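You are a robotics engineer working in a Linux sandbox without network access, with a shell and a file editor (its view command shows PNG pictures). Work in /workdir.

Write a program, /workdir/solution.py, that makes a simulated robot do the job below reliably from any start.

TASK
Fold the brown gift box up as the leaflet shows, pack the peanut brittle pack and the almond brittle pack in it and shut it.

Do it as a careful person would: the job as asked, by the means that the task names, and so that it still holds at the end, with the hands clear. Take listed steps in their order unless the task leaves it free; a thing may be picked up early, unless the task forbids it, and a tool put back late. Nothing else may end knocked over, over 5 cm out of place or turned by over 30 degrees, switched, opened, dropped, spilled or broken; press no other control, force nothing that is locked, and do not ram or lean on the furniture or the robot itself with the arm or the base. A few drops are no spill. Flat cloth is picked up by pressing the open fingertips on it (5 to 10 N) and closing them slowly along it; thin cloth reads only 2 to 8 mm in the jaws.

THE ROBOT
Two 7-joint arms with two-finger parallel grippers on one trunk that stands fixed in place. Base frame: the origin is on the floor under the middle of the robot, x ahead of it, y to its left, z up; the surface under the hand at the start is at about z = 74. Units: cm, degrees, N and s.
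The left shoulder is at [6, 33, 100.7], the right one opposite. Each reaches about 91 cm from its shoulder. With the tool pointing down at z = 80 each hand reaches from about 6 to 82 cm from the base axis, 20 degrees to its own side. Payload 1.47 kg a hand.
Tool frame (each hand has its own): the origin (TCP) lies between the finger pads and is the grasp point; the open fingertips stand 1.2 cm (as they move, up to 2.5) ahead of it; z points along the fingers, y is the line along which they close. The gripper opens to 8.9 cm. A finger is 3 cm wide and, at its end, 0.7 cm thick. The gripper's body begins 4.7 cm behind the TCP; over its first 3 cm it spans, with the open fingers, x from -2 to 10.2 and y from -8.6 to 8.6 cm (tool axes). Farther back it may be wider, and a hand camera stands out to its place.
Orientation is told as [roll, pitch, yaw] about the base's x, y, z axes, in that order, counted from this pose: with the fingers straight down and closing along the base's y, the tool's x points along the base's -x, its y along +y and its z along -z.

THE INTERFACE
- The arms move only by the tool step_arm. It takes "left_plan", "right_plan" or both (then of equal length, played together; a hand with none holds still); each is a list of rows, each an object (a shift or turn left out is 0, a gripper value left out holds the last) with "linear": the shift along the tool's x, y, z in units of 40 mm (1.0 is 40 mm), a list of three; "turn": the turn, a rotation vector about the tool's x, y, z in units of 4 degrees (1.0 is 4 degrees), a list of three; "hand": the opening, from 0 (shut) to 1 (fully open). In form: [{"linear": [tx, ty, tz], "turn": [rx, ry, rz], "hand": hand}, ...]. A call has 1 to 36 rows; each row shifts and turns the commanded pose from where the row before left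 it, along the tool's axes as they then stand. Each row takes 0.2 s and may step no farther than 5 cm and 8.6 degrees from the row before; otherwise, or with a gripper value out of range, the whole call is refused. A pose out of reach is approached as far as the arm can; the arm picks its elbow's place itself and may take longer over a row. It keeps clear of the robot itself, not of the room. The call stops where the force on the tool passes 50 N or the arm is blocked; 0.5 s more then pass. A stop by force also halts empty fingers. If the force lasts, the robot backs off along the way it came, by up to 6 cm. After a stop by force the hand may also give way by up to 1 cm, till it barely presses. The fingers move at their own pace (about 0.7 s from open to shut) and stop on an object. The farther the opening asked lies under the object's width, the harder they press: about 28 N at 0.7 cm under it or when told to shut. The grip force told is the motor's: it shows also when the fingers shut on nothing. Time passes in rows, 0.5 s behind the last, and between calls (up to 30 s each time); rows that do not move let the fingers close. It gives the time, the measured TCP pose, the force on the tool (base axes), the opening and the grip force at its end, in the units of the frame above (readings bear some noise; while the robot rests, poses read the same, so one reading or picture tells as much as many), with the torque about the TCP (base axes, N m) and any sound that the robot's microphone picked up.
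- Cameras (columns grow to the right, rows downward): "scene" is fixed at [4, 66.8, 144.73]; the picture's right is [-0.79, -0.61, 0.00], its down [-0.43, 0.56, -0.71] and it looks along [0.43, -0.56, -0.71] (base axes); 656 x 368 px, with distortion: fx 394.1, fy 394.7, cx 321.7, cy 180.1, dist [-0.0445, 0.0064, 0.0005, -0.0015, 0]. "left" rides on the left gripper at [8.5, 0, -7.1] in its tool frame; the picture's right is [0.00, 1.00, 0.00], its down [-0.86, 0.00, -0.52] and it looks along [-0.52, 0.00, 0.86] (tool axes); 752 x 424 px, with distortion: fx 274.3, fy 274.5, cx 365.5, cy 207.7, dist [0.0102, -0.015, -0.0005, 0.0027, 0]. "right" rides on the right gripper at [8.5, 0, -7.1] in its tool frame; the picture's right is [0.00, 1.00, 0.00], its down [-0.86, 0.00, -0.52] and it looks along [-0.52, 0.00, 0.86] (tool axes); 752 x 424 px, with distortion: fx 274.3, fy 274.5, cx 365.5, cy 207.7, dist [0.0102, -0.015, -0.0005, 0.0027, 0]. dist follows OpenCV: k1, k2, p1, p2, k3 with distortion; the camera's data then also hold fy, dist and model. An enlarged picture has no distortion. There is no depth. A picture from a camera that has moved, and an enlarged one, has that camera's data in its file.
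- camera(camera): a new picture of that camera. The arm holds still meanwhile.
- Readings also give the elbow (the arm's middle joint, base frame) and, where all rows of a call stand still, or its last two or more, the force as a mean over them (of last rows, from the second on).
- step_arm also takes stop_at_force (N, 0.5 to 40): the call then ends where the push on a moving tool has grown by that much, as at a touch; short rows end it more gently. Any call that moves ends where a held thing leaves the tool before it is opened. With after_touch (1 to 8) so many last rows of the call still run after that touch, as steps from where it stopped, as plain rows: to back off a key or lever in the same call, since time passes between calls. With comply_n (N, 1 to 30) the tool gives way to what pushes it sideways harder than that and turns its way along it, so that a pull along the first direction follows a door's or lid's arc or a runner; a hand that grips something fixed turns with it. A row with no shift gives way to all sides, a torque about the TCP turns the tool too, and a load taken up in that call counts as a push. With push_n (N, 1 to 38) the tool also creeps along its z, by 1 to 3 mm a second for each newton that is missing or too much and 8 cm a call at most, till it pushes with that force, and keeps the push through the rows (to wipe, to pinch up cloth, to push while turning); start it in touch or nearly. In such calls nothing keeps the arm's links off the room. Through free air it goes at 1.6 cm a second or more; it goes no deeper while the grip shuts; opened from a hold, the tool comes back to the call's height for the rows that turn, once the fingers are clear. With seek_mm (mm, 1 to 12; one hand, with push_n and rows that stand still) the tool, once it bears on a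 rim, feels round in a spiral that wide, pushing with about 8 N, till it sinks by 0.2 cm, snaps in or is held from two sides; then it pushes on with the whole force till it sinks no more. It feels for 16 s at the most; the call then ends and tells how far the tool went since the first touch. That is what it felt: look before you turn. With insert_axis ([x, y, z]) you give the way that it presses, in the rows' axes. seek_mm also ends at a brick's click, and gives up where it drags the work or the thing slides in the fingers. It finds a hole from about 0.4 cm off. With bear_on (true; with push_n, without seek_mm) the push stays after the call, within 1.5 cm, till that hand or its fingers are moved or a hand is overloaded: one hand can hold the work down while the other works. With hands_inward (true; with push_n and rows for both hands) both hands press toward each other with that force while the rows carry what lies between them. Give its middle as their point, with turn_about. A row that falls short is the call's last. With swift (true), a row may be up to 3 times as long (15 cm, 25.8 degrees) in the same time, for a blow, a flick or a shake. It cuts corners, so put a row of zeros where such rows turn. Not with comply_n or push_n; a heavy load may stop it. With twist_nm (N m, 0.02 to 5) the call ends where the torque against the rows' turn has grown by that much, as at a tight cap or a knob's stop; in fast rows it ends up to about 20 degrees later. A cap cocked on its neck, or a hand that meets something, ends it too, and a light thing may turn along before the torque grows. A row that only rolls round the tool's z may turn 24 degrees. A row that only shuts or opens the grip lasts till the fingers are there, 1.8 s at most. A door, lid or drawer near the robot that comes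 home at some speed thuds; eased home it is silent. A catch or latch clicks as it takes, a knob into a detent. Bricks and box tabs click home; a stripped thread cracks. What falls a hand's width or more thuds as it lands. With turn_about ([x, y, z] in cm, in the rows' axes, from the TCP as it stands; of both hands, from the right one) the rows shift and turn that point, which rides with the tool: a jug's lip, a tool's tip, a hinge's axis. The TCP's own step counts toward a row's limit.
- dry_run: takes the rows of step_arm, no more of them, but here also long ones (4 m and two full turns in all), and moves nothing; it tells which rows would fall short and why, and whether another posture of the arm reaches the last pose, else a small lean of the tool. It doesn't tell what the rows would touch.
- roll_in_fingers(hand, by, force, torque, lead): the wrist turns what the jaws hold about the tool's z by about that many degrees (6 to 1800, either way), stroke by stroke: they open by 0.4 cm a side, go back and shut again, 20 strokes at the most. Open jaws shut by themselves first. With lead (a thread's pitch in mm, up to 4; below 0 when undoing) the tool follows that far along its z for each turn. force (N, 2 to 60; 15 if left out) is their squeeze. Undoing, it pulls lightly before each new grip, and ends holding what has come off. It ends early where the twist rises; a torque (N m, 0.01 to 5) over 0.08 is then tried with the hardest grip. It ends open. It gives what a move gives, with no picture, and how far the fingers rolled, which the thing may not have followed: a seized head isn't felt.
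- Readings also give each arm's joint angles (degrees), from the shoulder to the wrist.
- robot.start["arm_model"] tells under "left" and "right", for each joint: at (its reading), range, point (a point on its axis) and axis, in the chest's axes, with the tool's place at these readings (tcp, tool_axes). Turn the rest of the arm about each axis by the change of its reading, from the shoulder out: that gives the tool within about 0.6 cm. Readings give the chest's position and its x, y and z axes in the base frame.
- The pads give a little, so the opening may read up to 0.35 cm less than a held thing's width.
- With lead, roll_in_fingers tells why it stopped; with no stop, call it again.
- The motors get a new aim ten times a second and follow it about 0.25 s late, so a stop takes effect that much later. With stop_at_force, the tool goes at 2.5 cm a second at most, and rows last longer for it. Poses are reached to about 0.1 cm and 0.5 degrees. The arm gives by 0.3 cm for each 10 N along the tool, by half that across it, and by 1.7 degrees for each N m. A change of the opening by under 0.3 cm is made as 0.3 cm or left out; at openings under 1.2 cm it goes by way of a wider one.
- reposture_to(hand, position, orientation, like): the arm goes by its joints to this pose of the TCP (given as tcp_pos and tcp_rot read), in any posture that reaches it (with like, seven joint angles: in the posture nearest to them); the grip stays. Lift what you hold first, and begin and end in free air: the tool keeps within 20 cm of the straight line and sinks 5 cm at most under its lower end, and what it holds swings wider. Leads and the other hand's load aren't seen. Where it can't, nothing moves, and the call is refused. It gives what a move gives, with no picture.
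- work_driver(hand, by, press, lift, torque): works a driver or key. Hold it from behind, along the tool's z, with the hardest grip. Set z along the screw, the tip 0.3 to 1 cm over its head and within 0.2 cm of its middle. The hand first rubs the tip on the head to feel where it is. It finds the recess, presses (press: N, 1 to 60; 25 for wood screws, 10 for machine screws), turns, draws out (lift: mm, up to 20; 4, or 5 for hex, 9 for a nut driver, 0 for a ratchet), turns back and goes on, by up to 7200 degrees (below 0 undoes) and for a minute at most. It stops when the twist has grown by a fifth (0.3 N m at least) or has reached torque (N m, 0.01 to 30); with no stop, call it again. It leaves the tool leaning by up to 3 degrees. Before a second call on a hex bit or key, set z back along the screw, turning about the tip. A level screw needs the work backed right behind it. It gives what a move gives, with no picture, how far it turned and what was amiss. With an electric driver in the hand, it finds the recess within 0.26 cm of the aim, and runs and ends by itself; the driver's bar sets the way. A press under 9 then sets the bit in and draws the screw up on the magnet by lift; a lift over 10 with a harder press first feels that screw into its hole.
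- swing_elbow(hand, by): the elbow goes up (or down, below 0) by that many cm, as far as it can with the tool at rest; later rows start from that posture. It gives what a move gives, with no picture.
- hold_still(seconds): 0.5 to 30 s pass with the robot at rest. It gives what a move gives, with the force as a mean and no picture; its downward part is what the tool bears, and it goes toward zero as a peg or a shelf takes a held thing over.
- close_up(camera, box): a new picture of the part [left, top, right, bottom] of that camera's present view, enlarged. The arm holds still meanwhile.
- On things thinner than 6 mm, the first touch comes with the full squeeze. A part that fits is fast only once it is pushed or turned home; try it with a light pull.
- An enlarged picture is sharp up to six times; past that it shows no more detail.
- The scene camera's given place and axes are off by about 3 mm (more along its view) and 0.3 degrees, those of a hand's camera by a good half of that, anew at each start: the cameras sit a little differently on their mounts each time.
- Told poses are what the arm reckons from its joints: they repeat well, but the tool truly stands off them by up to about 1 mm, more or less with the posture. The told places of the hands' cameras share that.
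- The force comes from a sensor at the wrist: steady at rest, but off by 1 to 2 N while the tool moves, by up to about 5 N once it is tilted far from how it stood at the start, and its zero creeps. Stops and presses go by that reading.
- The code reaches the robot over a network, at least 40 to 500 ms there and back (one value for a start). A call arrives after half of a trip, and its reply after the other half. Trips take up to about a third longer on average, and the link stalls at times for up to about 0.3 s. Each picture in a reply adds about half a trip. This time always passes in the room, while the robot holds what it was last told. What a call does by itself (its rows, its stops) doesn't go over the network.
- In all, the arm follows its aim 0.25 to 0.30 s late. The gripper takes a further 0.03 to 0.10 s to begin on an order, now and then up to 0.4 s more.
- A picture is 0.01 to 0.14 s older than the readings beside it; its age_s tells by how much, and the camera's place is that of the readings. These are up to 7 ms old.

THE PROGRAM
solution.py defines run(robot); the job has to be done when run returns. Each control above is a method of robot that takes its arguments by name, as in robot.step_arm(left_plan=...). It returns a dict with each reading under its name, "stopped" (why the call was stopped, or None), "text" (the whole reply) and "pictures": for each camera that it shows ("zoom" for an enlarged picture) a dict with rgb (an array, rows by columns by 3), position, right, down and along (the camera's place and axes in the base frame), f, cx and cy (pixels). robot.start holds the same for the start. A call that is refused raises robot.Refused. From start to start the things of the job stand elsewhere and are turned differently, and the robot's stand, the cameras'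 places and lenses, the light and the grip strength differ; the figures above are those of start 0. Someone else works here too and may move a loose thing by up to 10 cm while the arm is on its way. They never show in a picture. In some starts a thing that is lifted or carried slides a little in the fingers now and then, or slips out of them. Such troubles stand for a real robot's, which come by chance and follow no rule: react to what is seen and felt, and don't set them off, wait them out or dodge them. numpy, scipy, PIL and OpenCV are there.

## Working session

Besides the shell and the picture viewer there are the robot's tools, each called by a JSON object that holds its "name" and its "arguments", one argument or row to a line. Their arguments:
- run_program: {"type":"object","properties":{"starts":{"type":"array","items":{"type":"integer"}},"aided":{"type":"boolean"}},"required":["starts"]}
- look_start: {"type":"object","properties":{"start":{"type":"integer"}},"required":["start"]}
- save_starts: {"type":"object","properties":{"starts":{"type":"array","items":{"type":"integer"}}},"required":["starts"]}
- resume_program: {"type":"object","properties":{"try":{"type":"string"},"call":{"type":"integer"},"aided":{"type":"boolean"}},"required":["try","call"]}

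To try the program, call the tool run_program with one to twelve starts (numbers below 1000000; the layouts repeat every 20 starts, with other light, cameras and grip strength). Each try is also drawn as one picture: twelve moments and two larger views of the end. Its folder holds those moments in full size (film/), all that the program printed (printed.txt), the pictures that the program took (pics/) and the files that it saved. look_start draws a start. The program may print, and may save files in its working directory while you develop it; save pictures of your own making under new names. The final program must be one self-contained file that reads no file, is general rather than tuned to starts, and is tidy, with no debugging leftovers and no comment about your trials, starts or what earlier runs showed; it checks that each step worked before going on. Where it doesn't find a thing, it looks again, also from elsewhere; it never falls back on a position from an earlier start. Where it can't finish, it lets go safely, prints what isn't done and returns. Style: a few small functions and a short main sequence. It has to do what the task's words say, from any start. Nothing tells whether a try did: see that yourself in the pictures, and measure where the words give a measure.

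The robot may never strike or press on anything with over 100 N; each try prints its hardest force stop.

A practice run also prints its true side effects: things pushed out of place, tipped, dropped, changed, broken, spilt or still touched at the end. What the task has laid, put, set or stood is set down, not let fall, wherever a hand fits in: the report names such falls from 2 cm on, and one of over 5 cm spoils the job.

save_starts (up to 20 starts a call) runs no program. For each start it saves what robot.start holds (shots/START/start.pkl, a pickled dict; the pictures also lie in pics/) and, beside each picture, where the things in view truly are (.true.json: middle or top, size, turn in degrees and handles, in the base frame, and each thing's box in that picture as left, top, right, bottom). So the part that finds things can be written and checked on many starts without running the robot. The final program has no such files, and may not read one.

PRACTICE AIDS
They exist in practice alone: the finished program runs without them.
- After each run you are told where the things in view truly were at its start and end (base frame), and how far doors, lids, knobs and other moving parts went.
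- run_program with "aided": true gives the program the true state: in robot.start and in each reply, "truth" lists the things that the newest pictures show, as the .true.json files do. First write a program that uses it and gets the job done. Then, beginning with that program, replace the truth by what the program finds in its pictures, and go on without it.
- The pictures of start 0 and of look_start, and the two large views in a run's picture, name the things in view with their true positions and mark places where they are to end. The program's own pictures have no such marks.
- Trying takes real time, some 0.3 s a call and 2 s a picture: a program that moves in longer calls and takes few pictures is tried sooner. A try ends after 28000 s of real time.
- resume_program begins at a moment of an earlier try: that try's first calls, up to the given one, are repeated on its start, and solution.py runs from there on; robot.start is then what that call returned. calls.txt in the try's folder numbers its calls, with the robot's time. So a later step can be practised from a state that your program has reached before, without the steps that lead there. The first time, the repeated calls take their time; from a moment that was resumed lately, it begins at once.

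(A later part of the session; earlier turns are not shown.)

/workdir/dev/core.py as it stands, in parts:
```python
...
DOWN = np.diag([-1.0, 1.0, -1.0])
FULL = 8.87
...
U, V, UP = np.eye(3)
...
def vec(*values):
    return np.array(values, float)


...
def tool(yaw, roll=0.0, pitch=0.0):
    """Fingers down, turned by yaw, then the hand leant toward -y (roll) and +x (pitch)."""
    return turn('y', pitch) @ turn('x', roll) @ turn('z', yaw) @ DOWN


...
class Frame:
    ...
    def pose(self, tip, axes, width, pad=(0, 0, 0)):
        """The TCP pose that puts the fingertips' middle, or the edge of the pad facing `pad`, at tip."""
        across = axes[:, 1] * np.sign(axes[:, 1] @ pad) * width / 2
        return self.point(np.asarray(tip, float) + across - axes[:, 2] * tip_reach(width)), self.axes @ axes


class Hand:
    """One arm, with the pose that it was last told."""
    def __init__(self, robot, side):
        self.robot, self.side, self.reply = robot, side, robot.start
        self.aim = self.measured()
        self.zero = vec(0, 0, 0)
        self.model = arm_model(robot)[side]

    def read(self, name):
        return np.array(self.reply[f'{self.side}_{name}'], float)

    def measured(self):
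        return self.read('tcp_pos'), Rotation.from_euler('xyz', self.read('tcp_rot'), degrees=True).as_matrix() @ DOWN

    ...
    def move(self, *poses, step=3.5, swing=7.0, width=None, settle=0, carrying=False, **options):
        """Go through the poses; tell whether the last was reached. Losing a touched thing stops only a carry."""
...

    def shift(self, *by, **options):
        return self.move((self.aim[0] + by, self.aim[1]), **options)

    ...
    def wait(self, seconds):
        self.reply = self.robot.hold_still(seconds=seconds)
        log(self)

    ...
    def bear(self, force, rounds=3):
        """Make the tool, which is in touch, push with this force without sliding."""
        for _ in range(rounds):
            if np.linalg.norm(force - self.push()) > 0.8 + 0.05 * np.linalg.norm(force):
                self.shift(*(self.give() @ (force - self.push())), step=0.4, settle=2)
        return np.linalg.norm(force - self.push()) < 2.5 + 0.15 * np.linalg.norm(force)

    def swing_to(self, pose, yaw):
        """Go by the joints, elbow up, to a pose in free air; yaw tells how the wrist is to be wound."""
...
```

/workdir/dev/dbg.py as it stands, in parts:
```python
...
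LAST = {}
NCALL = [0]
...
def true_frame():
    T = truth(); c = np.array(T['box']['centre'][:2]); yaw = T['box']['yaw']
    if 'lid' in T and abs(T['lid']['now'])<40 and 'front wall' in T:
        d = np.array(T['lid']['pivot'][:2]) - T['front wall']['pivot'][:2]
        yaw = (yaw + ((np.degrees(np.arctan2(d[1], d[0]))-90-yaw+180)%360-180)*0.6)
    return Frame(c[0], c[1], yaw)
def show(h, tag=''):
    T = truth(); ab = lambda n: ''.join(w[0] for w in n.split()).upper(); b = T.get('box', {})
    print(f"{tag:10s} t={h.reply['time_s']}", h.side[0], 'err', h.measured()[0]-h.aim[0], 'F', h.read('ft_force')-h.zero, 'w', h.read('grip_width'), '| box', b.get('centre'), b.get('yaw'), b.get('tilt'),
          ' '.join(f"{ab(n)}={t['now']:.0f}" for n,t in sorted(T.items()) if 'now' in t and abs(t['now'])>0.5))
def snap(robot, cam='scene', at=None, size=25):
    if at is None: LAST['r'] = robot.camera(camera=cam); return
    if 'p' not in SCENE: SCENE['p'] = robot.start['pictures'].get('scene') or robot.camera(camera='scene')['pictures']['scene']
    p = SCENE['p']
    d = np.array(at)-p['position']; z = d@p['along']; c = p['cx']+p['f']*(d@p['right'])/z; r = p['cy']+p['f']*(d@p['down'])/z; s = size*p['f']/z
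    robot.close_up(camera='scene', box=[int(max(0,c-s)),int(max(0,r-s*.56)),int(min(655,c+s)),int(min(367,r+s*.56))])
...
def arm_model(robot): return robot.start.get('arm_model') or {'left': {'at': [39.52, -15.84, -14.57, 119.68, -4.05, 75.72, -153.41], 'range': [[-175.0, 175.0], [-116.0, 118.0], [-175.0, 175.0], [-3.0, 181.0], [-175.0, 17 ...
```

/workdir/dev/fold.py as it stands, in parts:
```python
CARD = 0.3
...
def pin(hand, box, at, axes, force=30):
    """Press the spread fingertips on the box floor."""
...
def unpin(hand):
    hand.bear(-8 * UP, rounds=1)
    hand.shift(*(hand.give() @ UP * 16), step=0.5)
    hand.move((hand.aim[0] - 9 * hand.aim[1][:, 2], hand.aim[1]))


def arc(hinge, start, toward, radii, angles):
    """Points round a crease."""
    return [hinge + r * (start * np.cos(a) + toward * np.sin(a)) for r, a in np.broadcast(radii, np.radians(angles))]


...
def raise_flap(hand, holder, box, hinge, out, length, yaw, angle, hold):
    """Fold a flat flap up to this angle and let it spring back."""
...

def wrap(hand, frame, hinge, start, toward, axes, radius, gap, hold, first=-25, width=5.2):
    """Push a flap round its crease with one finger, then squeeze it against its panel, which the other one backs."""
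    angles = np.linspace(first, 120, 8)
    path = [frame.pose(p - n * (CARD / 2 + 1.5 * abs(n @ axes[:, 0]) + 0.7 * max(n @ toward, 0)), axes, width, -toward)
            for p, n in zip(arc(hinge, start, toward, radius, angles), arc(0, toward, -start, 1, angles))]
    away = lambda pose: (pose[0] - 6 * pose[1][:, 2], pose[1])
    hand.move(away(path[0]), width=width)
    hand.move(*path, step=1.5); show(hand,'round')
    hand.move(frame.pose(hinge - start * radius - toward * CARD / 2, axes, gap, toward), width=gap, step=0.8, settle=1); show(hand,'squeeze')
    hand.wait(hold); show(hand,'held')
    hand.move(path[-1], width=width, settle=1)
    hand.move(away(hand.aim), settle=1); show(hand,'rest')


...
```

{"name": "run_program", "arguments": {
  "starts": [4],
  "aided": true
}}

```text
start 4: the program ran to its end; ended at 233 s after 147 calls; force stops 0; side effects: gift box is still touched; picture: runs/024_start4/film.png
truly, at the start (base frame, cm): brown gift box middle [48.0, 19.1, 74.1], turned 3.0 degrees; peanut brittle pack middle [43.7, -24.6, 75.7], turned 22.0 degrees; brown gift box inside top [48.0, 19.2, 74.3], turned 3.0 degrees; almond brittle pack middle [52.4, -21.2, 75.7], turned 22.0 degrees; brittle board middle [48.1, -22.9, 74.4], turned 22.0 degrees; brown gift box left side middle [37.1, 18.5, 74.1], turned to 0.0 degrees (shut 90.0, open 0.0); brown gift box front wall middle [48.5, 9.2, 74.1], turned to -0.0 degrees (shut 90.0, open 0.0); brown gift box left front ear middle [37.6, 8.4, 74.1], turned to -0.0 degrees (shut 90.0, open 0.0); brown gift box wall top middle [48.6, 6.6, 74.1], turned to -0.0 degrees (shut 90.0, open 0.0); brown gift box back wall middle [47.5, 29.0, 74.1], turned to -0.0 degrees (shut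 90.0, open 0.0); brown gift box left back ear middle [36.6, 28.4, 74.1], turned to 0.0 degrees (shut 90.0, open 0.0); brown gift box inner wall middle [48.8, 4.0, 74.1], turned to 0.0 degrees (shut 90.0, open 0.0); brown gift box right side middle [58.9, 19.6, 74.1], turned to 0.0 degrees (shut 90.0, open 0.0); brown gift box right front ear middle [59.4, 9.5, 74.1], turned to -0.0 degrees (shut 90.0, open 0.0); brown gift box right back ear middle [58.4, 29.5, 74.1], turned to 0.0 degrees (shut 90.0, open 0.0); brown gift box lid middle [47.0, 38.4, 74.1], turned to 0.0 degrees (shut 90.0, open 0.0)
truly, at the end (base frame, cm): brown gift box middle [48.5, 18.9, 74.1], turned 5.0 degrees; peanut brittle pack middle [43.7, -24.6, 75.7], turned 22.0 degrees; brown gift box inside top [48.5, 19.1, 74.3], turned 5.0 degrees; almond brittle pack middle [52.4, -21.2, 75.7], turned 22.0 degrees; brown gift box back wall middle [47.6, 28.8, 74.2], turned to 0.0 degrees (shut 90.0, open 0.0); brown gift box right back ear middle [54.5, 26.6, 76.9], turned to 94.9 degrees (shut 90.0, open 0.0); brown gift box left side middle [39.6, 18.1, 76.4], turned to 82.8 degrees (shut 90.0, open 0.0); brown gift box left back ear middle [38.9, 27.9, 76.4], turned to 5.0 degrees (shut 90.0, open 0.0); brown gift box right side middle [57.6, 19.8, 76.4], turned to 77.1 degrees (shut 90.0, open 0.0); brown gift box right front ear middle [55.6, 12.2, 77.0], turned to 89.9 degrees (shut 90.0, open 0.0); brown gift box front wall middle [49.5, 9.0, 74.2], turned to 0.0 degrees (shut 90.0, open 0.0); brown gift box left front ear middle [40.7, 8.0, 76.4], turned to 1.3 degrees (shut 90.0, open 0.0); brown gift box wall top middle [49.7, 6.5, 74.2], turned to -0.1 degrees (shut 90.0, open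 0.0); brown gift box lid middle [46.7, 38.2, 74.2], turned to -0.0 degrees (shut 90.0, open 0.0); brown gift box inner wall middle [49.9, 3.9, 74.2], turned to 0.3 degrees (shut 90.0, open 0.0); brown gift box left lid wing middle [36.8, 37.5, 74.2], turned to 0.0 degrees (shut 90.0, open 0.0)
truly, parts that move: brown gift box left side turns from 90 (shut) to 0 (open) degrees: 0 at the start, 0 to 141.7 on the way, 82.8 at the end; brown gift box front wall turns from 90 (shut) to 0 (open) degrees: -0 at the start, -0 to 1.2 on the way, 0 at the end; brown gift box left front ear turns from 90 (shut) to 0 (open) degrees: -0 at the start, -15.8 to 1.3 on the way, 1.3 at the end; brown gift box wall top turns from 90 (shut) to 0 (open) degrees: -0 at the start, -0.1 to -0 on the way, -0.1 at the end; brown gift box back wall turns from 90 (shut) to 0 (open) degrees: -0 at the start, -5.2 to -0 on the way, 0 at the end; brown gift box left back ear turns from 90 (shut) to 0 (open) degrees: 0 at the start, -15.7 to 12.9 on the way, 5 at the end; brown gift box inner wall turns from 90 (shut) to 0 (open) degrees: 0 at the start, 0 to 0.3 on the way, 0.3 at the end; brown gift box right side turns from 90 (shut) to 0 (open) degrees: 0 at the start, 0 to 134.8 on the way, 77.1 at the end
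nd      t=156.7 r err [0.75 0.01 1.09] F [ 0.2  0.3 -0.6] w 5.24 | box [48.6, 19.0, 74.1] 5.0 0 LBE=5 LFE=1 LS=84 RBE=95 RFE=-1 RS=78
squeeze    t=158.3 r err [0.62 0.04 1.1 ] F [-0.6  0.6 -0.4] w 2.24 | box [48.6, 19.0, 74.1] 5.0 0 LBE=5 LFE=1 LS=87 RBE=95 RFE=-1 RS=78
held       t=161.9 r err [0.62 0.01 1.09] F [-0.6  0.2 -0.6] w 2.24 | box [48.6, 19.0, 74.1] 6.0 0 LBE=5 LFE=1 LS=87 RBE=95 RFE=-1 RS=78
rest       t=164.0 r err [ 0.57 -0.03  1.08] F [-0.1  0.2 -0.6] w 5.24 | box [48.5, 19.0, 74.1] 6.0 0 LBE=5 LFE=1 LS=83 RBE=95 RFE=-1 RS=78
round      t=169.4 r err [0.7  0.04 1.33] F [ 0.1 -0.4 -0.2] w 5.24 | box [48.5, 19.0, 74.1] 5.0 0 LBE=5 LFE=1 LS=83 RBE=95 RFE=116 RS=83
squeeze    t=171.7 r err [0.65 0.05 1.36] F [ 0.3  0.9 -0.5] w 2.43 | box [48.5, 19.0, 74.1] 5.0 0 LBE=5 LFE=1 LS=83 RBE=95 RFE=156 RS=91
held       t=175.2 r err [0.68 0.   1.37] F [ 0.1  0.4 -0.4] w 2.48 | box [48.5, 19.0, 74.1] 6.0 0 LBE=5 LFE=1 LS=83 RBE=95 RFE=156 RS=91
rest       t=177.4 r err [ 0.59 -0.01  1.28] F [ 0.   0.2 -0.7] w 5.24 | box [48.5, 19.0, 74.1] 6.0 0 LBE=5 LFE=1 LS=83 RBE=95 RFE=90 RS=77
CALL [104]
brace      t=183.4 l err [0.88 0.34 1.74] F [ 0.3  3.6 33.4] w 6.32 | box [48.5, 19.0, 74.1] 6.0 0 LBE=5 LFE=1 LS=83 RBE=95 RFE=90 RS=77
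table      t=199.8 r err [0.72 0.05 1.19] F [0. 0. 0.] w 8.83 | box [48.5, 19.0, 74.1] 5.0 0 LBE=5 LFE=1 LS=83 RBE=95 RFE=90 RS=77
edge       t=212.8 r err [0.72 0.1  1.22] F [ 0.  -0.1  0.2] w 8.83 | box [48.5, 18.9, 74.1] 5.0 0 LBE=5 LFE=1 LS=83 RBE=95 RFE=90 RS=77
bear       t=217.0 r err [0.71 0.09 1.19] F [ 0.   0.2 -0.1] w 8.83 | box [48.5, 18.9, 74.1] 5.0 0 LBE=5 LFE=1 LS=83 RBE=95 RFE=90 RS=77
   edge off [0.07 2.71 0.76]
flick      t=219.3 r err [0.67 0.04 1.21] F [0.  0.1 0. ] w 8.83 | box [48.5, 18.9, 74.1] 5.0 0 LBE=5 LFE=1 LS=83 RBE=95 RFE=90 RS=77
off        t=220.7 r err [0.62 0.07 1.22] F [-0.2  0.2  0. ] w 8.83 | box [48.5, 18.9, 74.1] 5.0 0 LBE=5 LFE=1 LS=83 RBE=95 RFE=90 RS=77
under      t=225.5 r err [0.61 0.01 1.18] F [0.  0.2 0. ] w 4.35 | box [48.5, 18.9, 74.1] 5.0 0 LBE=5 LFE=1 LS=83 RBE=95 RFE=90 RS=77
over       t=227.1 r err [0.56 0.   1.19] F [-0.1  0.2  0. ] w 4.35 | box [48.5, 18.9, 74.1] 5.0 0 LBE=5 LFE=1 LS=83 RBE=95 RFE=90 RS=77
held       t=229.6 r err [ 0.56 -0.03  1.2 ] F [0.1 0.2 0.2] w 4.35 | box [48.5, 18.9, 74.1] 5.0 0 LBE=5 LFE=1 LS=83 RBE=95 RFE=90 RS=77
back       t=232.9 r err [0.55 0.02 1.16] F [ 0.1  0.1 -0.2] w 4.35 | box [48.5, 18.9, 74.1] 5.0 0 LBE=5 LFE=1 LS=83 RBE=95 RFE=90 RS=77
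```

```bash
cd /workdir; head -42 $(ls -d runs/* | tail -1)/printed.txt | cut -c1-200
```

```text
pin        t=24.5 r err [0.84 0.63 2.42] F [ 0.9  1.4 28.5] w 6.37 | box [48.0, 19.1, 74.1] 3.0 0 
brace      t=28.8 r err [0.31 0.9  2.57] F [-6.2  0.1 33.7] w 6.37 | box [48.0, 19.1, 74.1] 3.0 0 
table      t=39.8 l err [0.04 0.02 0.21] F [-0.4 -0.1  3. ] w 8.91 | box [48.0, 19.1, 74.1] 3.0 0 
edge       t=44.5 l err [0.31 0.04 0.21] F [ 6.6 -0.6  0.4] w 8.88 | box [48.0, 19.1, 74.1] 3.0 0 
bear       t=48.3 l err [0.85 0.16 0.51] F [13.9  0.7  1.2] w 8.91 | box [48.0, 19.1, 74.1] 3.0 0 
   edge off [-0.01  0.04 -0.11]
flick      t=50.6 l err [0.89 0.23 0.62] F [13.6  1.2  3. ] w 8.91 | box [47.9, 19.1, 74.1] 4.0 0 RS=30
off        t=51.6 l err [0.06 0.03 0.01] F [0.1 0.  0.1] w 8.88 | box [47.9, 19.1, 74.1] 4.0 0 RS=10
under      t=56.8 l err [0.55 0.01 0.5 ] F [6.5 0.  2.9] w 4.56 | box [47.9, 19.1, 74.1] 4.0 0 RS=60
over       t=58.3 l err [ 0.24 -0.02  0.42] F [2.4 0.8 4.2] w 4.48 | box [47.9, 19.1, 74.1] 4.0 0 RS=134
held       t=64.9 l err [ 0.24 -0.02  0.41] F [2.4 0.6 4.3] w 4.48 | box [47.9, 19.1, 74.1] 4.0 0 RBE=-1 RFE=-1 RS=135
back       t=67.2 l err [0.01 0.01 0.13] F [-0.2  0.  -0.4] w 4.43 | box [47.9, 19.1, 74.1] 4.0 0 RBE=-1 RFE=-1 RS=79
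brace      t=72.6 r err [1.6  0.56 3.07] F [ 5.  -0.6 35.2] w 6.51 | box [47.9, 19.1, 74.1] 4.0 0 RBE=-1 RFE=-1 RS=79
table      t=81.0 l err [ 0.14 -0.04  0.12] F [0.7 0.7 2.1] w 8.88 | box [47.9, 19.1, 74.1] 4.0 0 RBE=-1 RFE=-1 RS=79
edge       t=83.4 l err [-0.18 -0.06  0.08] F [-3.9 -2.2  2.5] w 8.88 | box [47.9, 19.1, 74.1] 4.0 0 RBE=-1 RFE=-1 RS=79
bear       t=86.1 l err [-0.84  0.05 -0.33] F [-13.2  -0.3   1.2] w 8.91 | box [47.9, 19.1, 74.1] 4.0 0 RBE=-1 RFE=-1 RS=79
   edge off [-0.12 -0.04 -0.08]
flick      t=88.5 l err [-0.7   0.07 -0.27] F [-12.1   0.2   2. ] w 8.91 | box [47.9, 19.1, 74.1] 3.0 0 LS=32 RBE=-1 RFE=-1 RS=79
off        t=89.5 l err [0.11 0.03 0.05] F [ 0.2  0.3 -0.1] w 8.88 | box [47.9, 19.1, 74.1] 3.0 0 LS=10 RBE=-1 RFE=-1 RS=79
under      t=93.8 l err [-0.05  0.03  0.04] F [-4.3 -0.6  1. ] w 4.48 | box [48.0, 19.1, 74.1] 3.0 0 LS=70 RBE=-1 RFE=-1 RS=79
over       t=95.4 l err [-0.16  0.02  0.32] F [-8.   1.5  9.1] w 4.56 | box [48.0, 19.1, 74.1] 3.0 0 LBE=-7 LFE=-7 LS=139 RBE=-1 RFE=-1 RS=79
held       t=102.0 l err [-0.1   0.02  0.25] F [-6.4  1.2  6.9] w 4.51 | box [48.0, 19.1, 74.1] 3.0 0 LBE=-16 LFE=-16 LS=142 RBE=-1 RFE=-1 RS=79
back       t=104.4 l err [-0.01 -0.06  0.03] F [-0.4  0.3 -0.3] w 4.35 | box [48.0, 19.1, 74.1] 3.0 0 LBE=-2 LFE=-3 LS=83 RBE=-1 RFE=-1 RS=79
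CALL [66]
round      t=114.0 l err [0.18 0.14 0.13] F [-2.4  3.5  2.6] w 5.43 | box [48.5, 18.7, 74.3] 1.0 1 BW=-5 FW=1 LBE=13 LFE=-3 LS=116 L=4 RBE=-1 RFE=-1 RS=79
squeeze    t=115.6 l err [0.27 0.03 0.21] F [-0.1  2.5  3.4] w 3.05 | box [48.5, 18.7, 74.1] 1.0 0 FW=1 LBE=6 LFE=-3 LS=95 RBE=-1 RFE=-1 RS=79
held       t=119.1 l err [0.26 0.02 0.2 ] F [-0.2  2.1  3.4] w 3.05 | box [48.5, 18.7, 74.1] 1.0 0 FW=1 LBE=6 LFE=-3 LS=95 RBE=-1 RFE=-1 RS=79
rest       t=121.3 l err [ 0.06 -0.05  0.  ] F [0.  0.2 0. ] w 5.21 | box [48.5, 18.7, 74.1] 1.0 0 FW=1 LBE=6 LFE=-3 LS=83 RBE=-1 RFE=-1 RS=79
round      t=126.8 l err [ 0.13 -0.08  0.13] F [-0.1  0.9  0.3] w 5.21 | box [48.5, 18.7, 74.1] 1.0 0 FW=1 LBE=6 LFE=-3 LS=83 RBE=111 RFE=-1 RS=85
   !! 128.6 left stopped in row 5 (left hand): the held thing left the tool; the commanded pose is now the measured one ['stopped in row 5 (left hand): the held thing left the tool; the commanded pose
squeeze    t=130.4 l err [-0.03  0.1   0.04] F [ 1.3  1.2 -0.3] w 1.65 | box [48.0, 18.7, 74.1] 2.0 0 FW=1 LBE=6 LFE=-3 LS=83 RBE=162 RFE=-1 RS=89
held       t=133.9 l err [-0.04  0.07  0.05] F [ 1.4  1.4 -0.1] w 1.65 | box [48.0, 18.7, 74.1] 2.0 0 FW=1 LBE=6 LFE=-3 LS=83 RBE=162 RFE=-1 RS=89
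rest       t=136.2 l err [-0.06  0.14  0.05] F [-0.2  0.1 -0.3] w 5.24 | box [48.0, 18.7, 74.1] 2.0 0 FW=1 LBE=6 LFE=-3 LS=83 RBE=95 RFE=-1 RS=78
unpin      t=141.6 r err [ 0.5  -0.1   1.11] F [ 0.1  0.6 -0.4] w 5.97 | box [48.0, 18.7, 74.2] 2.0 0 FW=1 LBE=6 LFE=-3 LS=83 RBE=95 RFE=-1 RS=78
pin        t=151.8 l err [0.27 0.12 0.7 ] F [ 1.  -0.3 13.9] w 6.16 | box [48.1, 18.7, 74.1] 2.0 0 FW=1 LBE=6 LFE=-3 LS=83 RBE=95 RFE=-1 RS=78
CALL [91]
round      t=156.7 r err [0.75 0.01 1.09] F [ 0.2  0.3 -0.6] w 5.24 | box [48.6, 19.0, 74.1] 5.0 0 LBE=5 LFE=1 LS=84 RBE=95 RFE=-1 RS=78
squeeze    t=158.3 r err [0.62 0.04 1.1 ] F [-0.6  0.6 -0.4] w 2.24 | box [48.6, 19.0, 74.1] 5.0 0 LBE=5 LFE=1 LS=87 RBE=95 RFE=-1 RS=78
held       t=161.9 r err [0.62 0.01 1.09] F [-0.6  0.2 -0.6] w 2.24 | box [48.6, 19.0, 74.1] 6.0 0 LBE=5 LFE=1 LS=87 RBE=95 RFE=-1 RS=78
rest       t=164.0 r err [ 0.57 -0.03  1.08] F [-0.1  0.2 -0.6] w 5.24 | box [48.5, 19.0, 74.1] 6.0 0 LBE=5 LFE=1 LS=83 RBE=95 RFE=-1 RS=78
round      t=169.4 r err [0.7  0.04 1.33] F [ 0.1 -0.4 -0.2] w 5.24 | box [48.5, 19.0, 74.1] 5.0 0 LBE=5 LFE=1 LS=83 RBE=95 RFE=116 RS=83
squeeze    t=171.7 r err [0.65 0.05 1.36] F [ 0.3  0.9 -0.5] w 2.43 | box [48.5, 19.0, 74.1] 5.0 0 LBE=5 LFE=1 LS=83 RBE=95 RFE=156 RS=91
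```

```bash
cd /workdir; ls runs/019_start4/film runs/023_start4/film runs/024_start4/film runs/024_start4/pics runs/023_start4/pics; python3 -c "
from PIL import Image
import glob
fs=glob.glob('runs/019_start4/film/*_8?s.png')+glob.glob('runs/023_start4/film/*_9?s.png')+glob.glob('runs/024_start4/film/*_11?s.png')+glob.glob('runs/023_start4/pics/*zoom.png')
print(fs)
ims=[Image.open(f).convert('RGB') for f in fs]
m=Image.new('RGB',(1600,1200))
for k,i in enumerate(ims[:4]):
    if i.size[0]<700: i=i.crop((130,40,430,265))
    m.paste(i.resize((800,600),Image.LANCZOS),((k%2)*800,(k//2)*600))
m.save('dev/a.jpg',quality=90)
"
```

```text
runs/019_start4/film:
00_0s.png
01_12s.png
02_25s.png
03_42s.png
04_54s.png
05_65s.png
06_77s.png
07_89s.png
08_101s.png
09_122s.png
10_142s.png
11_157s.png

runs/023_start4/film:
00_0s.png
01_12s.png
02_29s.png
03_40s.png
04_54s.png
05_73s.png
06_84s.png
07_105s.png
08_117s.png
09_133s.png
10_157s.png
11_171s.png

runs/023_start4/pics:
000_left.json
000_left.png
000_right.json
000_right.png
000_scene.json
000_scene.png
090_left.json
090_left.png
119_right.json
119_right.png
120_zoom.json
120_zoom.png

runs/024_start4/film:
00_0s.png
01_18s.png
02_34s.png
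03_52s.png
04_71s.png
05_89s.png
06_102s.png
07_120s.png
08_142s.png
09_169s.png
10_201s.png
11_233s.png

runs/024_start4/pics:
000_left.json
000_left.png
000_right.json
000_right.png
000_scene.json
000_scene.png
102_left.json
102_left.png
133_right.json
133_right.png
177_right.json
177_right.png
178_zoom.json
178_zoom.png
['runs/019_start4/film/07_89s.png', 'runs/023_start4/pics/120_zoom.png']
```

View /workdir/dev/a.jpg

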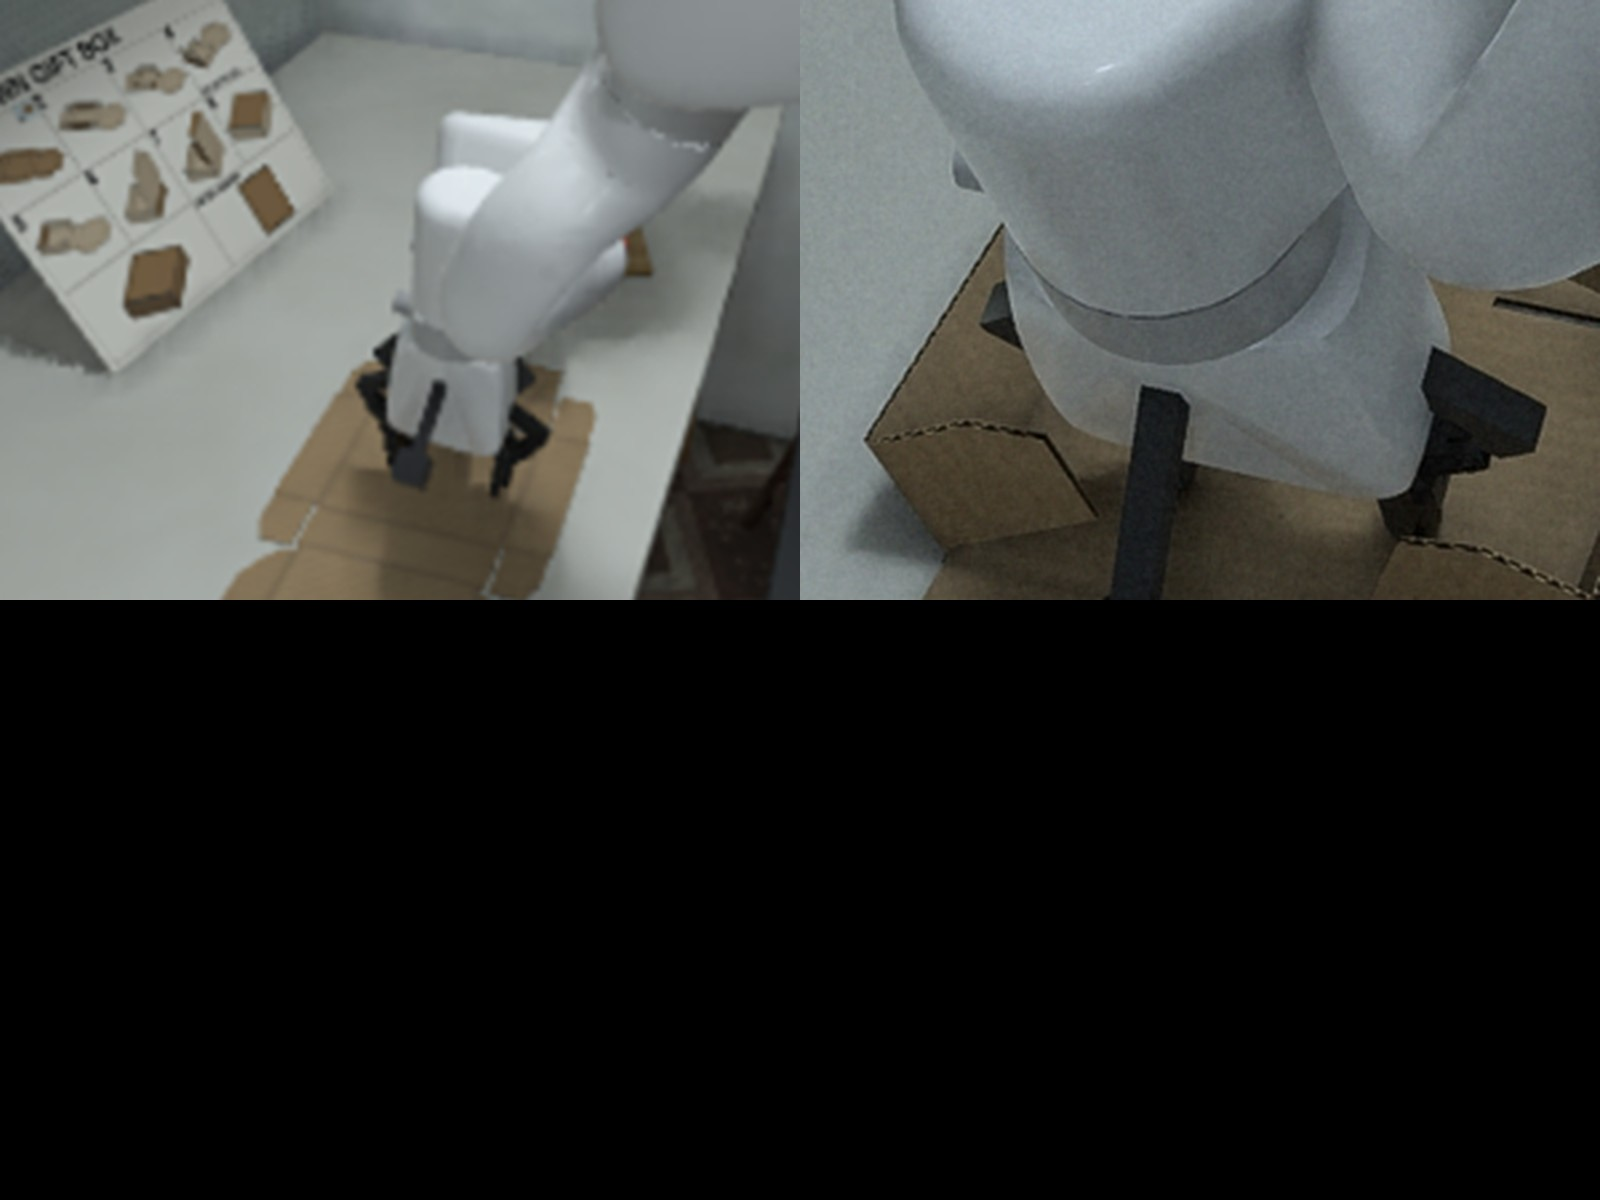

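```bash
cd /workdir; python3 - <<'E'
s=open('dev/core.py').read()
s=s.replace("""            self.aim = self.measured()
            if carrying or""","""            self.aim = self.measured()
            self.other.resume(self.reply)
            if carrying or""")
s=s.replace("""    def shift(self""",'''    def resume(self, reply):
        """A stop of the other arm slackens this one too: take up the old pose again."""
        self.reply, before = reply, self.aim
        self.aim = self.measured()
        if np.linalg.norm(before[0] - self.aim[0]) > 0.3:
            self.move(before, step=1)

    def shift(self''')
s=s.replace("self.robot, self.side, self.reply = robot, side, robot.start","self.robot, self.side, self.reply, self.other = robot, side, robot.start, None")
open('dev/core.py','w').write(s)

s=open('dev/fold.py').read()
a=s.index("def wrap")
s=s[:a]+'''def wrap(hand, frame, hinge, start, toward, axes, radius, gap, hold, lead, width=5.8):
    """Push a flap round its crease with one finger, then squeeze it against its panel, which the other one backs."""
    corner = start * 1.5 * abs(start @ axes[:, 0])
    tips = [hinge + lead] + [p + corner - n * CARD / 2 - toward * 0.7 * (n @ toward > 0.2) for p, n in zip(
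        arc(hinge, start, toward, radius, range(0, 121, 15)), arc(0, toward, -start, 1, range(0, 121, 15)))]
    path = [frame.pose(tip, axes, width, -toward) for tip in tips]
    away = lambda pose: (pose[0] - 6 * pose[1][:, 2], pose[1])
    hand.move(away(path[0]), width=width)
    hand.move(path[0])
    hand.move(*path[1:], step=0.9); show(hand,'round')
    hand.move(frame.pose(hinge - start * 3 - toward * CARD / 2, axes, gap, toward), width=gap, step=0.8, settle=1); show(hand,'squeeze')
    hand.wait(hold); show(hand,'held')
    hand.move(path[-1], width=width, settle=1)
    hand.move(away(hand.aim), settle=1); show(hand,'rest')


def fold_ear(hand, box, su, sv, axes, gap, hold):
    wrap(hand, box, vec(su * 8.75, sv * 7.33, 2.0), sv * V, -su * U, axes, 3.9, gap, hold, vec(su * 4, sv * 5.4, 0))
'''
open('dev/fold.py','w').write(s)

s=open('dev/dbg.py').read()
s=s.replace("'| box', b.get('centre')","f'gap {clearance(h):.0f}', '| box', b.get('centre')")
s+='''
def capsules(reply, side, model):
    spin, off, A, P = np.eye(3), np.zeros(3), [], []
    for axis, point, by in zip(model['axis'], model['point'], np.array(reply[side+'_joint angles'])-model['at']):
        A.append(spin@axis); P.append(spin@point+off); st = Rotation.from_rotvec(A[-1]*by, degrees=True).as_matrix()
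        spin, off = st@spin, st@(off-P[-1])+P[-1]
    tcp = spin@model['tcp']+off; ax = Rotation.from_euler('xyz', reply[side+'_tcp_rot'], degrees=True).as_matrix()@DOWN
    x,y,z = ax.T; w = 2.2+reply[side+'_grip_width']/2
    return [(P[1],P[3],5.5),(P[3],P[5],4.5),(P[5]-6*A[5],P[5]+6*A[5],4.2),(P[5],P[6]-9*z,4.3),(P[6]-10*z,tcp-9*z,4.2),(tcp-7*z-w*y,tcp-7*z+w*y,2),(tcp+8.5*x-8*z,tcp+3*x-12*z,2),
            (tcp+1*z+(w-2)*y,tcp-5*z+(w-1)*y,1.3),(tcp+1*z-(w-2)*y,tcp-5*z-(w-1)*y,1.3)]
def clearance(h):
    M = arm_model(h.robot); t = np.linspace(0,1,12)[:,None]
    a, b = [capsules(h.reply, s, M[s]) for s in ('left','right')]
    return min(np.linalg.norm((p+(q-p)*t)[:,None]-(u+(v-u)*t)[None],axis=2).min()-r-s for p,q,r in a for u,v,s in b)
def hands(robot):
    L, R = Hand(robot,'left'), Hand(robot,'right'); LAST['r']=robot.start; L.other, R.other = R, L
    return L, R
'''
open('dev/dbg.py','w').write(s)
E
cat > dev/e1.py <<'E'
def run(robot):
    L, R = hands(robot)
    box = true_frame()
    L.swing_to(box.pose((0,12,22), tool(270), FULL), 270)
    R.swing_to(box.pose((0,-10,18), tool(90,33), 6), -270)
    pin(R, box, (0,-3), tool(90,33)); show(R,'pin')
    L.move(box.pose((10,8,12), tool(270), FULL))
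    raise_flap(L, R, box, vec(8.6,2.5,0), U, 4.45, 270, 146, 6)
    L.move(box.pose((10,9,10), tool(270), FULL), box.pose((-10,9,10), tool(270), FULL))
    raise_flap(L, R, box, vec(-8.6,2.5,0), -U, 4.45, 270, 142, 6)
    R.bear(-20*UP)
    print('CALL', NCALL)
    fold_ear(L, box, -1, 1, tool(270,-15), 2.2, 3)
    fold_ear(L, box, 1, 1, tool(270,-15), 2.2, 3)
    unpin(R); R.move(box.pose((0,-14,12), tool(90,15), 0)); show(R,'unpin')
    pin(L, box, (0,2), tool(270,-30), 20); show(L,'pin')
    print('CALL', NCALL)
    fold_ear(R, box, -1, -1, tool(90,15), 2.2, 3)
    fold_ear(R, box, 1, -1, tool(90,15), 2.2, 3)
    R.move(box.pose((0,-15,12), tool(180), 0))
    print('CALL', NCALL)
    snap(robot,'right')
    raise_flap(R, L, box, vec(0,-7.65,0), -V, 9.3, 180, 100, 2)
    snap(robot,'right')
    snap(robot,'scene',box.point((0,0,2)),25)
E
cat dev/core.py dev/dbg.py dev/fold.py dev/e1.py > solution.py
```

```text
(no output)
```

{"name": "run_program", "arguments": {
  "starts": [4],
  "aided": true
}}

```text
start 4: the program ran to its end; ended at 218 s after 128 calls; force stops 0; side effects: gift box is still touched; picture: runs/025_start4/film.png
truly, at the start (base frame, cm): brown gift box middle [48.0, 19.1, 74.1], turned 3.0 degrees; peanut brittle pack middle [43.7, -24.6, 75.7], turned 22.0 degrees; brown gift box inside top [48.0, 19.2, 74.3], turned 3.0 degrees; almond brittle pack middle [52.4, -21.2, 75.7], turned 22.0 degrees; brittle board middle [48.1, -22.9, 74.4], turned 22.0 degrees; brown gift box left side middle [37.1, 18.5, 74.1], turned to 0.0 degrees (shut 90.0, open 0.0); brown gift box front wall middle [48.5, 9.2, 74.1], turned to -0.0 degrees (shut 90.0, open 0.0); brown gift box left front ear middle [37.6, 8.4, 74.1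], turned to -0.0 degrees (shut 90.0, open 0.0); brown gift box wall top middle [48.6, 6.6, 74.1], turned to -0.0 degrees (shut 90.0, open 0.0); brown gift box back wall middle [47.5, 29.0, 74.1], turned to -0.0 degrees (shut 90.0, open 0.0); brown gift box left back ear middle [36.6, 28.4, 74.1], turned to 0.0 degrees (shut 90.0, open 0.0); brown gift box inner wall middle [48.8, 4.0, 74.1], turned to 0.0 degrees (shut 90.0, open 0.0); brown gift box right side middle [58.9, 19.6, 74.1], turned to 0.0 degrees (shut 90.0, open 0.0); brown gift box right front ear middle [59.4, 9.5, 74.1], turned to -0.0 degrees (shut 90.0, open 0.0); brown gift box right back ear middle [58.4, 29.5, 74.1], turned to 0.0 degrees (shut 90.0, open 0.0); brown gift box lid middle [47.0, 38.4, 74.1], turned to 0.0 degrees (shut 90.0, open 0.0)
truly, at the end (base frame, cm): brown gift box middle [47.9, 19.2, 74.1], turned 3.0 degrees; peanut brittle pack middle [43.7, -24.6, 75.7], turned 22.0 degrees; brown gift box inside top [47.9, 19.3, 74.3], turned 3.0 degrees; almond brittle pack middle [52.4, -21.2, 75.7], turned 22.0 degrees; brown gift box back wall middle [47.4, 29.1, 74.2], turned to 0.0 degrees (shut 90.0, open 0.0); brown gift box left back ear middle [40.9, 26.2, 76.9], turned to 88.9 degrees (shut 90.0, open 0.0); brown gift box right back ear middle [54.2, 26.8, 76.9], turned to 90.0 degrees (shut 90.0, open 0.0); brown gift box left side middle [38.8, 18.7, 76.4], turned to 77.3 degrees (shut 90.0, open 0.0); brown gift box right side middle [57.1, 19.6, 76.4], turned to 76.2 degrees (shut 90.0, open 0.0); brown gift box left front ear middle [41.9, 11.5, 77.0], turned to 89.2 degrees (shut 90.0, open 0.0); brown gift box right front ear middle [54.7, 12.2, 77.0], turned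 to 89.3 degrees (shut 90.0, open 0.0); brown gift box front wall middle [48.4, 9.2, 74.2], turned to 0.0 degrees (shut 90.0, open 0.0); brown gift box wall top middle [48.6, 6.7, 74.2], turned to -0.1 degrees (shut 90.0, open 0.0); brown gift box inner wall middle [48.7, 4.1, 74.2], turned to 0.1 degrees (shut 90.0, open 0.0); brown gift box lid middle [46.9, 38.5, 74.2], turned to -0.0 degrees (shut 90.0, open 0.0); brown gift box left lid wing middle [37.0, 38.2, 74.2], turned to 0.0 degrees (shut 90.0, open 0.0)
truly, parts that move: brown gift box left side turns from 90 (shut) to 0 (open) degrees: 0 at the start, 0 to 137.4 on the way, 77.3 at the end; brown gift box front wall turns from 90 (shut) to 0 (open) degrees: -0 at the start, -0 to 0.3 on the way, 0 at the end; brown gift box left front ear turns from 90 (shut) to 0 (open) degrees: -0 at the start, -6.2 to 156.3 on the way, 89.2 at the end; brown gift box wall top turns from 90 (shut) to 0 (open) degrees: -0 at the start, -0.3 to -0 on the way, -0.1 at the end; brown gift box back wall turns from 90 (shut) to 0 (open) degrees: -0 at the start, -0 to -0 on the way, 0 at the end; brown gift box left back ear turns from 90 (shut) to 0 (open) degrees: 0 at the start, -6.2 to 155.6 on the way, 88.9 at the end; brown gift box inner wall turns from 90 (shut) to 0 (open) degrees: 0 at the start, -0.3 to 0.1 on the way, 0.1 at the end; brown gift box right side turns from 90 (shut) to 0 (open) degrees: 0 at the start, 0 to 134.7 on the way, 76.2 at the end
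.05] F [-0.5  0.2 -0.5] w 2.24 gap 5 | box [47.9, 19.2, 74.1] 3.0 0 LBE=89 LFE=156 LS=89 RBE=90 RFE=-1 RS=76
held       t=163.7 r err [ 0.08  0.01 -0.05] F [-0.9  1.2 -0.4] w 2.24 gap 5 | box [47.9, 19.2, 74.1] 3.0 0 LBE=89 LFE=156 LS=90 RBE=90 RFE=-1 RS=76
rest       t=165.9 r err [ 0.1   0.01 -0.02] F [ 0.4  0.5 -0.5] w 5.83 gap 11 | box [47.9, 19.2, 74.1] 3.0 0 LBE=89 LFE=89 LS=77 RBE=90 RFE=-1 RS=76
round      t=174.7 r err [ 0.04 -0.07 -0.11] F [ 0.1 -0.1 -0.7] w 5.83 gap 8 | box [47.9, 19.2, 74.1] 3.0 0 LBE=89 LFE=89 LS=77 RBE=90 RFE=116 RS=79
squeeze    t=176.3 r err [ 0.04  0.01 -0.07] F [ 0.7  0.3 -0.6] w 2.27 gap 6 | box [47.9, 19.2, 74.1] 3.0 0 LBE=89 LFE=89 LS=77 RBE=90 RFE=156 RS=87
held       t=179.8 r err [ 0.04 -0.03 -0.1 ] F [ 0.5  0.5 -0.8] w 2.27 gap 6 | box [47.9, 19.2, 74.1] 3.0 0 LBE=89 LFE=89 LS=77 RBE=90 RFE=156 RS=87
rest       t=182.0 r err [ 0.11 -0.09 -0.07] F [ 0.3  0.3 -0.7] w 5.75 gap 11 | box [47.9, 19.2, 74.1] 3.0 0 LBE=89 LFE=89 LS=77 RBE=90 RFE=89 RS=76
CALL [102]
brace      t=188.1 l err [0.99 0.24 1.74] F [ 0.4  2.8 32. ] w 6.4 gap 12 | box [47.9, 19.2, 74.1] 3.0 0 LBE=89 LFE=89 LS=77 RBE=90 RFE=89 RS=76
table      t=194.8 r err [-0.02 -0.    0.02] F [0.9 0.5 1.6] w 8.88 gap 8 | box [47.9, 19.2, 74.1] 3.0 0 LBE=89 LFE=89 LS=77 RBE=90 RFE=89 RS=76
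edge       t=199.5 r err [ 0.06 -0.3  -0.01] F [-1.4 -4.4  4.1] w 8.88 gap 8 | box [47.9, 19.2, 74.1] 3.0 0 LBE=89 LFE=89 LS=77 RBE=90 RFE=89 RS=76
bear       t=201.9 r err [ 0.16 -0.6  -0.28] F [ 0.4 -6.8  0.8] w 8.88 gap 8 | box [47.9, 19.2, 74.1] 3.0 0 LBE=89 LFE=89 LS=77 RBE=90 RFE=89 RS=76
   edge off [ 0.03 -0.08 -0.02]
flick      t=204.2 r err [-0.02  0.01 -0.11] F [0.1 0.  0.1] w 8.88 gap 6 | box [47.9, 19.2, 74.1] 3.0 0 LBE=89 LFE=89 LS=77 RBE=90 RFE=89 RS=76
off        t=205.2 r err [ 0.01 -0.   -0.07] F [0.1 0.3 0.4] w 8.88 gap 9 | box [47.9, 19.2, 74.1] 3.0 0 LBE=89 LFE=89 LS=77 RBE=90 RFE=89 RS=76
under      t=210.0 r err [-0.03 -0.02 -0.08] F [0.1 0.2 0. ] w 4.43 gap 8 | box [47.9, 19.2, 74.1] 3.0 0 LBE=89 LFE=89 LS=77 RBE=90 RFE=89 RS=76
over       t=212.3 r err [0.06 0.   0.05] F [0. 0. 0.] w 4.43 gap 4 | box [47.9, 19.2, 74.1] 3.0 0 LBE=89 LFE=89 LS=77 RBE=90 RFE=89 RS=76
held       t=214.9 r err [ 0.07  0.01 -0.04] F [0.2 0.1 0.2] w 4.43 gap 4 | box [47.9, 19.2, 74.1] 3.0 0 LBE=89 LFE=89 LS=77 RBE=90 RFE=89 RS=76
back       t=218.1 r err [-0.04 -0.04 -0.12] F [-0.1 -0.1 -0.2] w 4.43 gap 10 | box [47.9, 19.2, 74.1] 3.0 0 LBE=89 LFE=89 LS=77 RBE=90 RFE=89 RS=76
```

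```bash
cd /workdir; head -42 $(ls -d runs/* | tail -1)/printed.txt | cut -c1-200
```

```text
pin        t=22.2 r err [0.73 0.44 2.2 ] F [ 0.3  0.6 29.6] w 6.37 gap 18 | box [48.0, 19.1, 74.1] 3.0 0 
brace      t=26.5 r err [0.15 0.75 2.41] F [-6.   0.9 32.8] w 6.24 gap 13 | box [48.0, 19.1, 74.1] 3.0 0 
table      t=36.7 l err [0.01 0.05 0.13] F [ 0.2 -1.   2.6] w 8.91 gap 4 | box [48.0, 19.1, 74.1] 3.0 0 
edge       t=40.3 l err [0.19 0.1  0.14] F [4.3 0.5 1.8] w 8.88 gap 4 | box [48.0, 19.1, 74.1] 3.0 0 
bear       t=42.8 l err [0.84 0.19 0.42] F [13.7  0.5  1.4] w 8.91 gap 4 | box [48.0, 19.1, 74.1] 3.0 0 
   edge off [ 0.04  0.11 -0.1 ]
flick      t=45.2 l err [0.89 0.26 0.53] F [14.   1.1  2.7] w 8.91 gap 4 | box [47.9, 19.1, 74.1] 3.0 0 RS=31
off        t=47.0 l err [0.07 0.14 0.06] F [ 0.1  0.4 -0.1] w 8.88 gap 4 | box [47.9, 19.1, 74.1] 3.0 0 RS=10
under      t=52.1 l err [0.38 0.1  0.4 ] F [6.1 1.  2.5] w 4.48 gap 5 | box [47.9, 19.1, 74.1] 3.0 0 RS=64
over       t=53.7 l err [0.3  0.05 0.41] F [2.2 1.3 4.9] w 4.4 gap 4 | box [47.9, 19.1, 74.1] 3.0 0 RS=134
held       t=60.3 l err [0.28 0.04 0.39] F [3.3 0.8 3.6] w 4.43 gap 4 | box [47.9, 19.1, 74.1] 3.0 0 RBE=-1 RFE=-1 RS=135
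back       t=62.7 l err [-0.07  0.08  0.04] F [ 0.3  0.3 -0.2] w 4.35 gap 8 | box [47.9, 19.1, 74.1] 3.0 0 RBE=-1 RFE=-1 RS=79
brace      t=69.2 r err [1.5  0.31 2.75] F [ 5.4 -0.8 34.3] w 6.48 gap 13 | box [47.9, 19.1, 74.1] 3.0 0 RBE=-1 RFE=-1 RS=79
table      t=78.9 l err [0.07 0.03 0.12] F [0.6 0.2 1.3] w 8.83 gap 4 | box [47.9, 19.1, 74.1] 3.0 0 RBE=-1 RFE=-1 RS=79
edge       t=81.3 l err [-0.1   0.06  0.07] F [-4.2 -0.9  3.1] w 8.88 gap 4 | box [47.9, 19.1, 74.1] 3.0 0 RBE=-1 RFE=-1 RS=79
bear       t=82.7 l err [-0.76  0.13 -0.29] F [-12.9  -0.7   0.4] w 8.91 gap 4 | box [47.9, 19.1, 74.1] 3.0 0 RBE=-1 RFE=-1 RS=79
   edge off [-0.09  0.06 -0.01]
flick      t=85.0 l err [-0.54  0.11 -0.11] F [-11.3   0.3   1.9] w 8.91 gap 4 | box [47.9, 19.1, 74.1] 3.0 0 LS=33 RBE=-1 RFE=-1 RS=79
off        t=86.0 l err [0.11 0.03 0.02] F [0.  0.  0.1] w 8.83 gap 4 | box [47.9, 19.1, 74.1] 3.0 0 LS=11 RBE=-1 RFE=-1 RS=79
under      t=90.4 l err [-0.14  0.09  0.04] F [-5.2  0.1  2.2] w 4.48 gap 4 | box [47.9, 19.1, 74.1] 3.0 0 LS=68 RBE=-1 RFE=-1 RS=79
over       t=92.0 l err [-0.1   0.1   0.24] F [-5.6  1.4  5.5] w 4.51 gap 4 | box [47.9, 19.1, 74.1] 3.0 0 LBE=-2 LFE=-2 LS=136 RBE=-1 RFE=-1 RS=79
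held       t=98.5 l err [-0.05  0.1   0.19] F [-5.   1.5  4.8] w 4.48 gap 4 | box [47.9, 19.1, 74.1] 3.0 0 LBE=-6 LFE=-6 LS=137 RBE=-1 RFE=-1 RS=79
back       t=101.4 l err [0.06 0.03 0.11] F [-0.2  0.1  0.1] w 4.4 gap 6 | box [47.9, 19.1, 74.1] 3.0 0 LBE=-1 LFE=-1 LS=80 RBE=-1 RFE=-1 RS=79
CALL [60]
round      t=110.5 l err [0.13 0.04 0.12] F [-0.1  0.8  0. ] w 5.81 gap 8 | box [47.9, 19.1, 74.1] 3.0 0 LBE=116 LFE=-1 LS=81 RBE=-1 RFE=-1 RS=79
squeeze    t=112.1 l err [0.06 0.09 0.06] F [-2.4  1.4 -0.1] w 2.24 gap 6 | box [47.9, 19.1, 74.1] 3.0 0 LBE=156 LFE=-1 LS=90 RBE=-1 RFE=-1 RS=79
held       t=115.6 l err [0.09 0.1  0.06] F [-2.5  0.7 -0.1] w 2.27 gap 6 | box [47.9, 19.1, 74.1] 3.0 0 LBE=155 LFE=-1 LS=90 RBE=-1 RFE=-1 RS=79
rest       t=117.8 l err [0.03 0.07 0.09] F [-0.5  0.   0. ] w 5.89 gap 12 | box [47.9, 19.1, 74.1] 3.0 0 LBE=89 LFE=-1 LS=77 RBE=-1 RFE=-1 RS=79
round      t=125.5 l err [0.05 0.02 0.12] F [-0.8  0.7  0.2] w 5.89 gap 9 | box [47.9, 19.1, 74.1] 3.0 0 LBE=89 LFE=-1 LS=77 RBE=118 RFE=-1 RS=80
squeeze    t=127.1 l err [0.09 0.08 0.12] F [-0.3  0.7  0.5] w 2.19 gap 7 | box [47.9, 19.1, 74.1] 3.0 0 LBE=89 LFE=-1 LS=77 RBE=158 RFE=-1 RS=87
held       t=130.7 l err [0.08 0.11 0.11] F [ 0.2  0.9 -0.5] w 2.19 gap 7 | box [47.9, 19.1, 74.1] 3.0 0 LBE=89 LFE=-1 LS=77 RBE=157 RFE=-1 RS=87
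rest       t=132.8 l err [-0.01  0.17  0.19] F [-0.3  0.1 -0.2] w 5.81 gap 12 | box [47.9, 19.1, 74.1] 3.0 0 LBE=89 LFE=-1 LS=77 RBE=90 RFE=-1 RS=76
   !! 135.0 right stopped in row 5 (right hand): the held thing left the tool; the commanded pose is now the measured one ['stopped in row 5 (right hand): the held thing left the tool; the commanded p
unpin      t=139.9 r err [ 0.03 -0.02 -0.08] F [ 0.5  0.9 -1. ] w 5.99 gap 19 | box [47.9, 19.2, 74.2] 3.0 0 LBE=89 LFE=-1 LS=77 RBE=90 RFE=-1 RS=76
pin        t=150.6 l err [ 0.54 -0.01  0.95] F [ 0.9 -0.7 19.8] w 6.21 gap 16 | box [47.9, 19.2, 74.1] 3.0 0 LBE=89 LFE=-1 LS=77 RBE=90 RFE=-1 RS=76
CALL [87]
round      t=158.6 r err [0.13 0.06 0.01] F [ 0.6  0.  -0.5] w 5.67 gap 7 | box [47.9, 19.2, 74.1] 3.0 0 LBE=89 LFE=118 LS=82 RBE=90 RFE=-1 RS=76
squeeze    t=160.2 r err [ 0.05  0.02 -0.05] F [-0.5  0.2 -0.5] w 2.24 gap 5 | box [47.9, 19.2, 74.1] 3.0 0 LBE=89 LFE=156 LS=89 RBE=90 RFE=-1 RS=76
held       t=163.7 r err [ 0.08  0.01 -0.05] F [-0.9  1.2 -0.4] w 2.24 gap 5 | box [47.9, 19.2, 74.1] 3.0 0 LBE=89 LFE=156 LS=90 RBE=90 RFE=-1 RS=76
rest       t=165.9 r err [ 0.1   0.01 -0.02] F [ 0.4  0.5 -0.5] w 5.83 gap 11 | box [47.9, 19.2, 74.1] 3.0 0 LBE=89 LFE=89 LS=77 RBE=90 RFE=-1 RS=76
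round      t=174.7 r err [ 0.04 -0.07 -0.11] F [ 0.1 -0.1 -0.7] w 5.83 gap 8 | box [47.9, 19.2, 74.1] 3.0 0 LBE=89 LFE=89 LS=77 RBE=90 RFE=116 RS=79
squeeze    t=176.3 r err [ 0.04  0.01 -0.07] F [ 0.7  0.3 -0.6] w 2.27 gap 6 | box [47.9, 19.2, 74.1] 3.0 0 LBE=89 LFE=89 LS=77 RBE=90 RFE=156 RS=87
```

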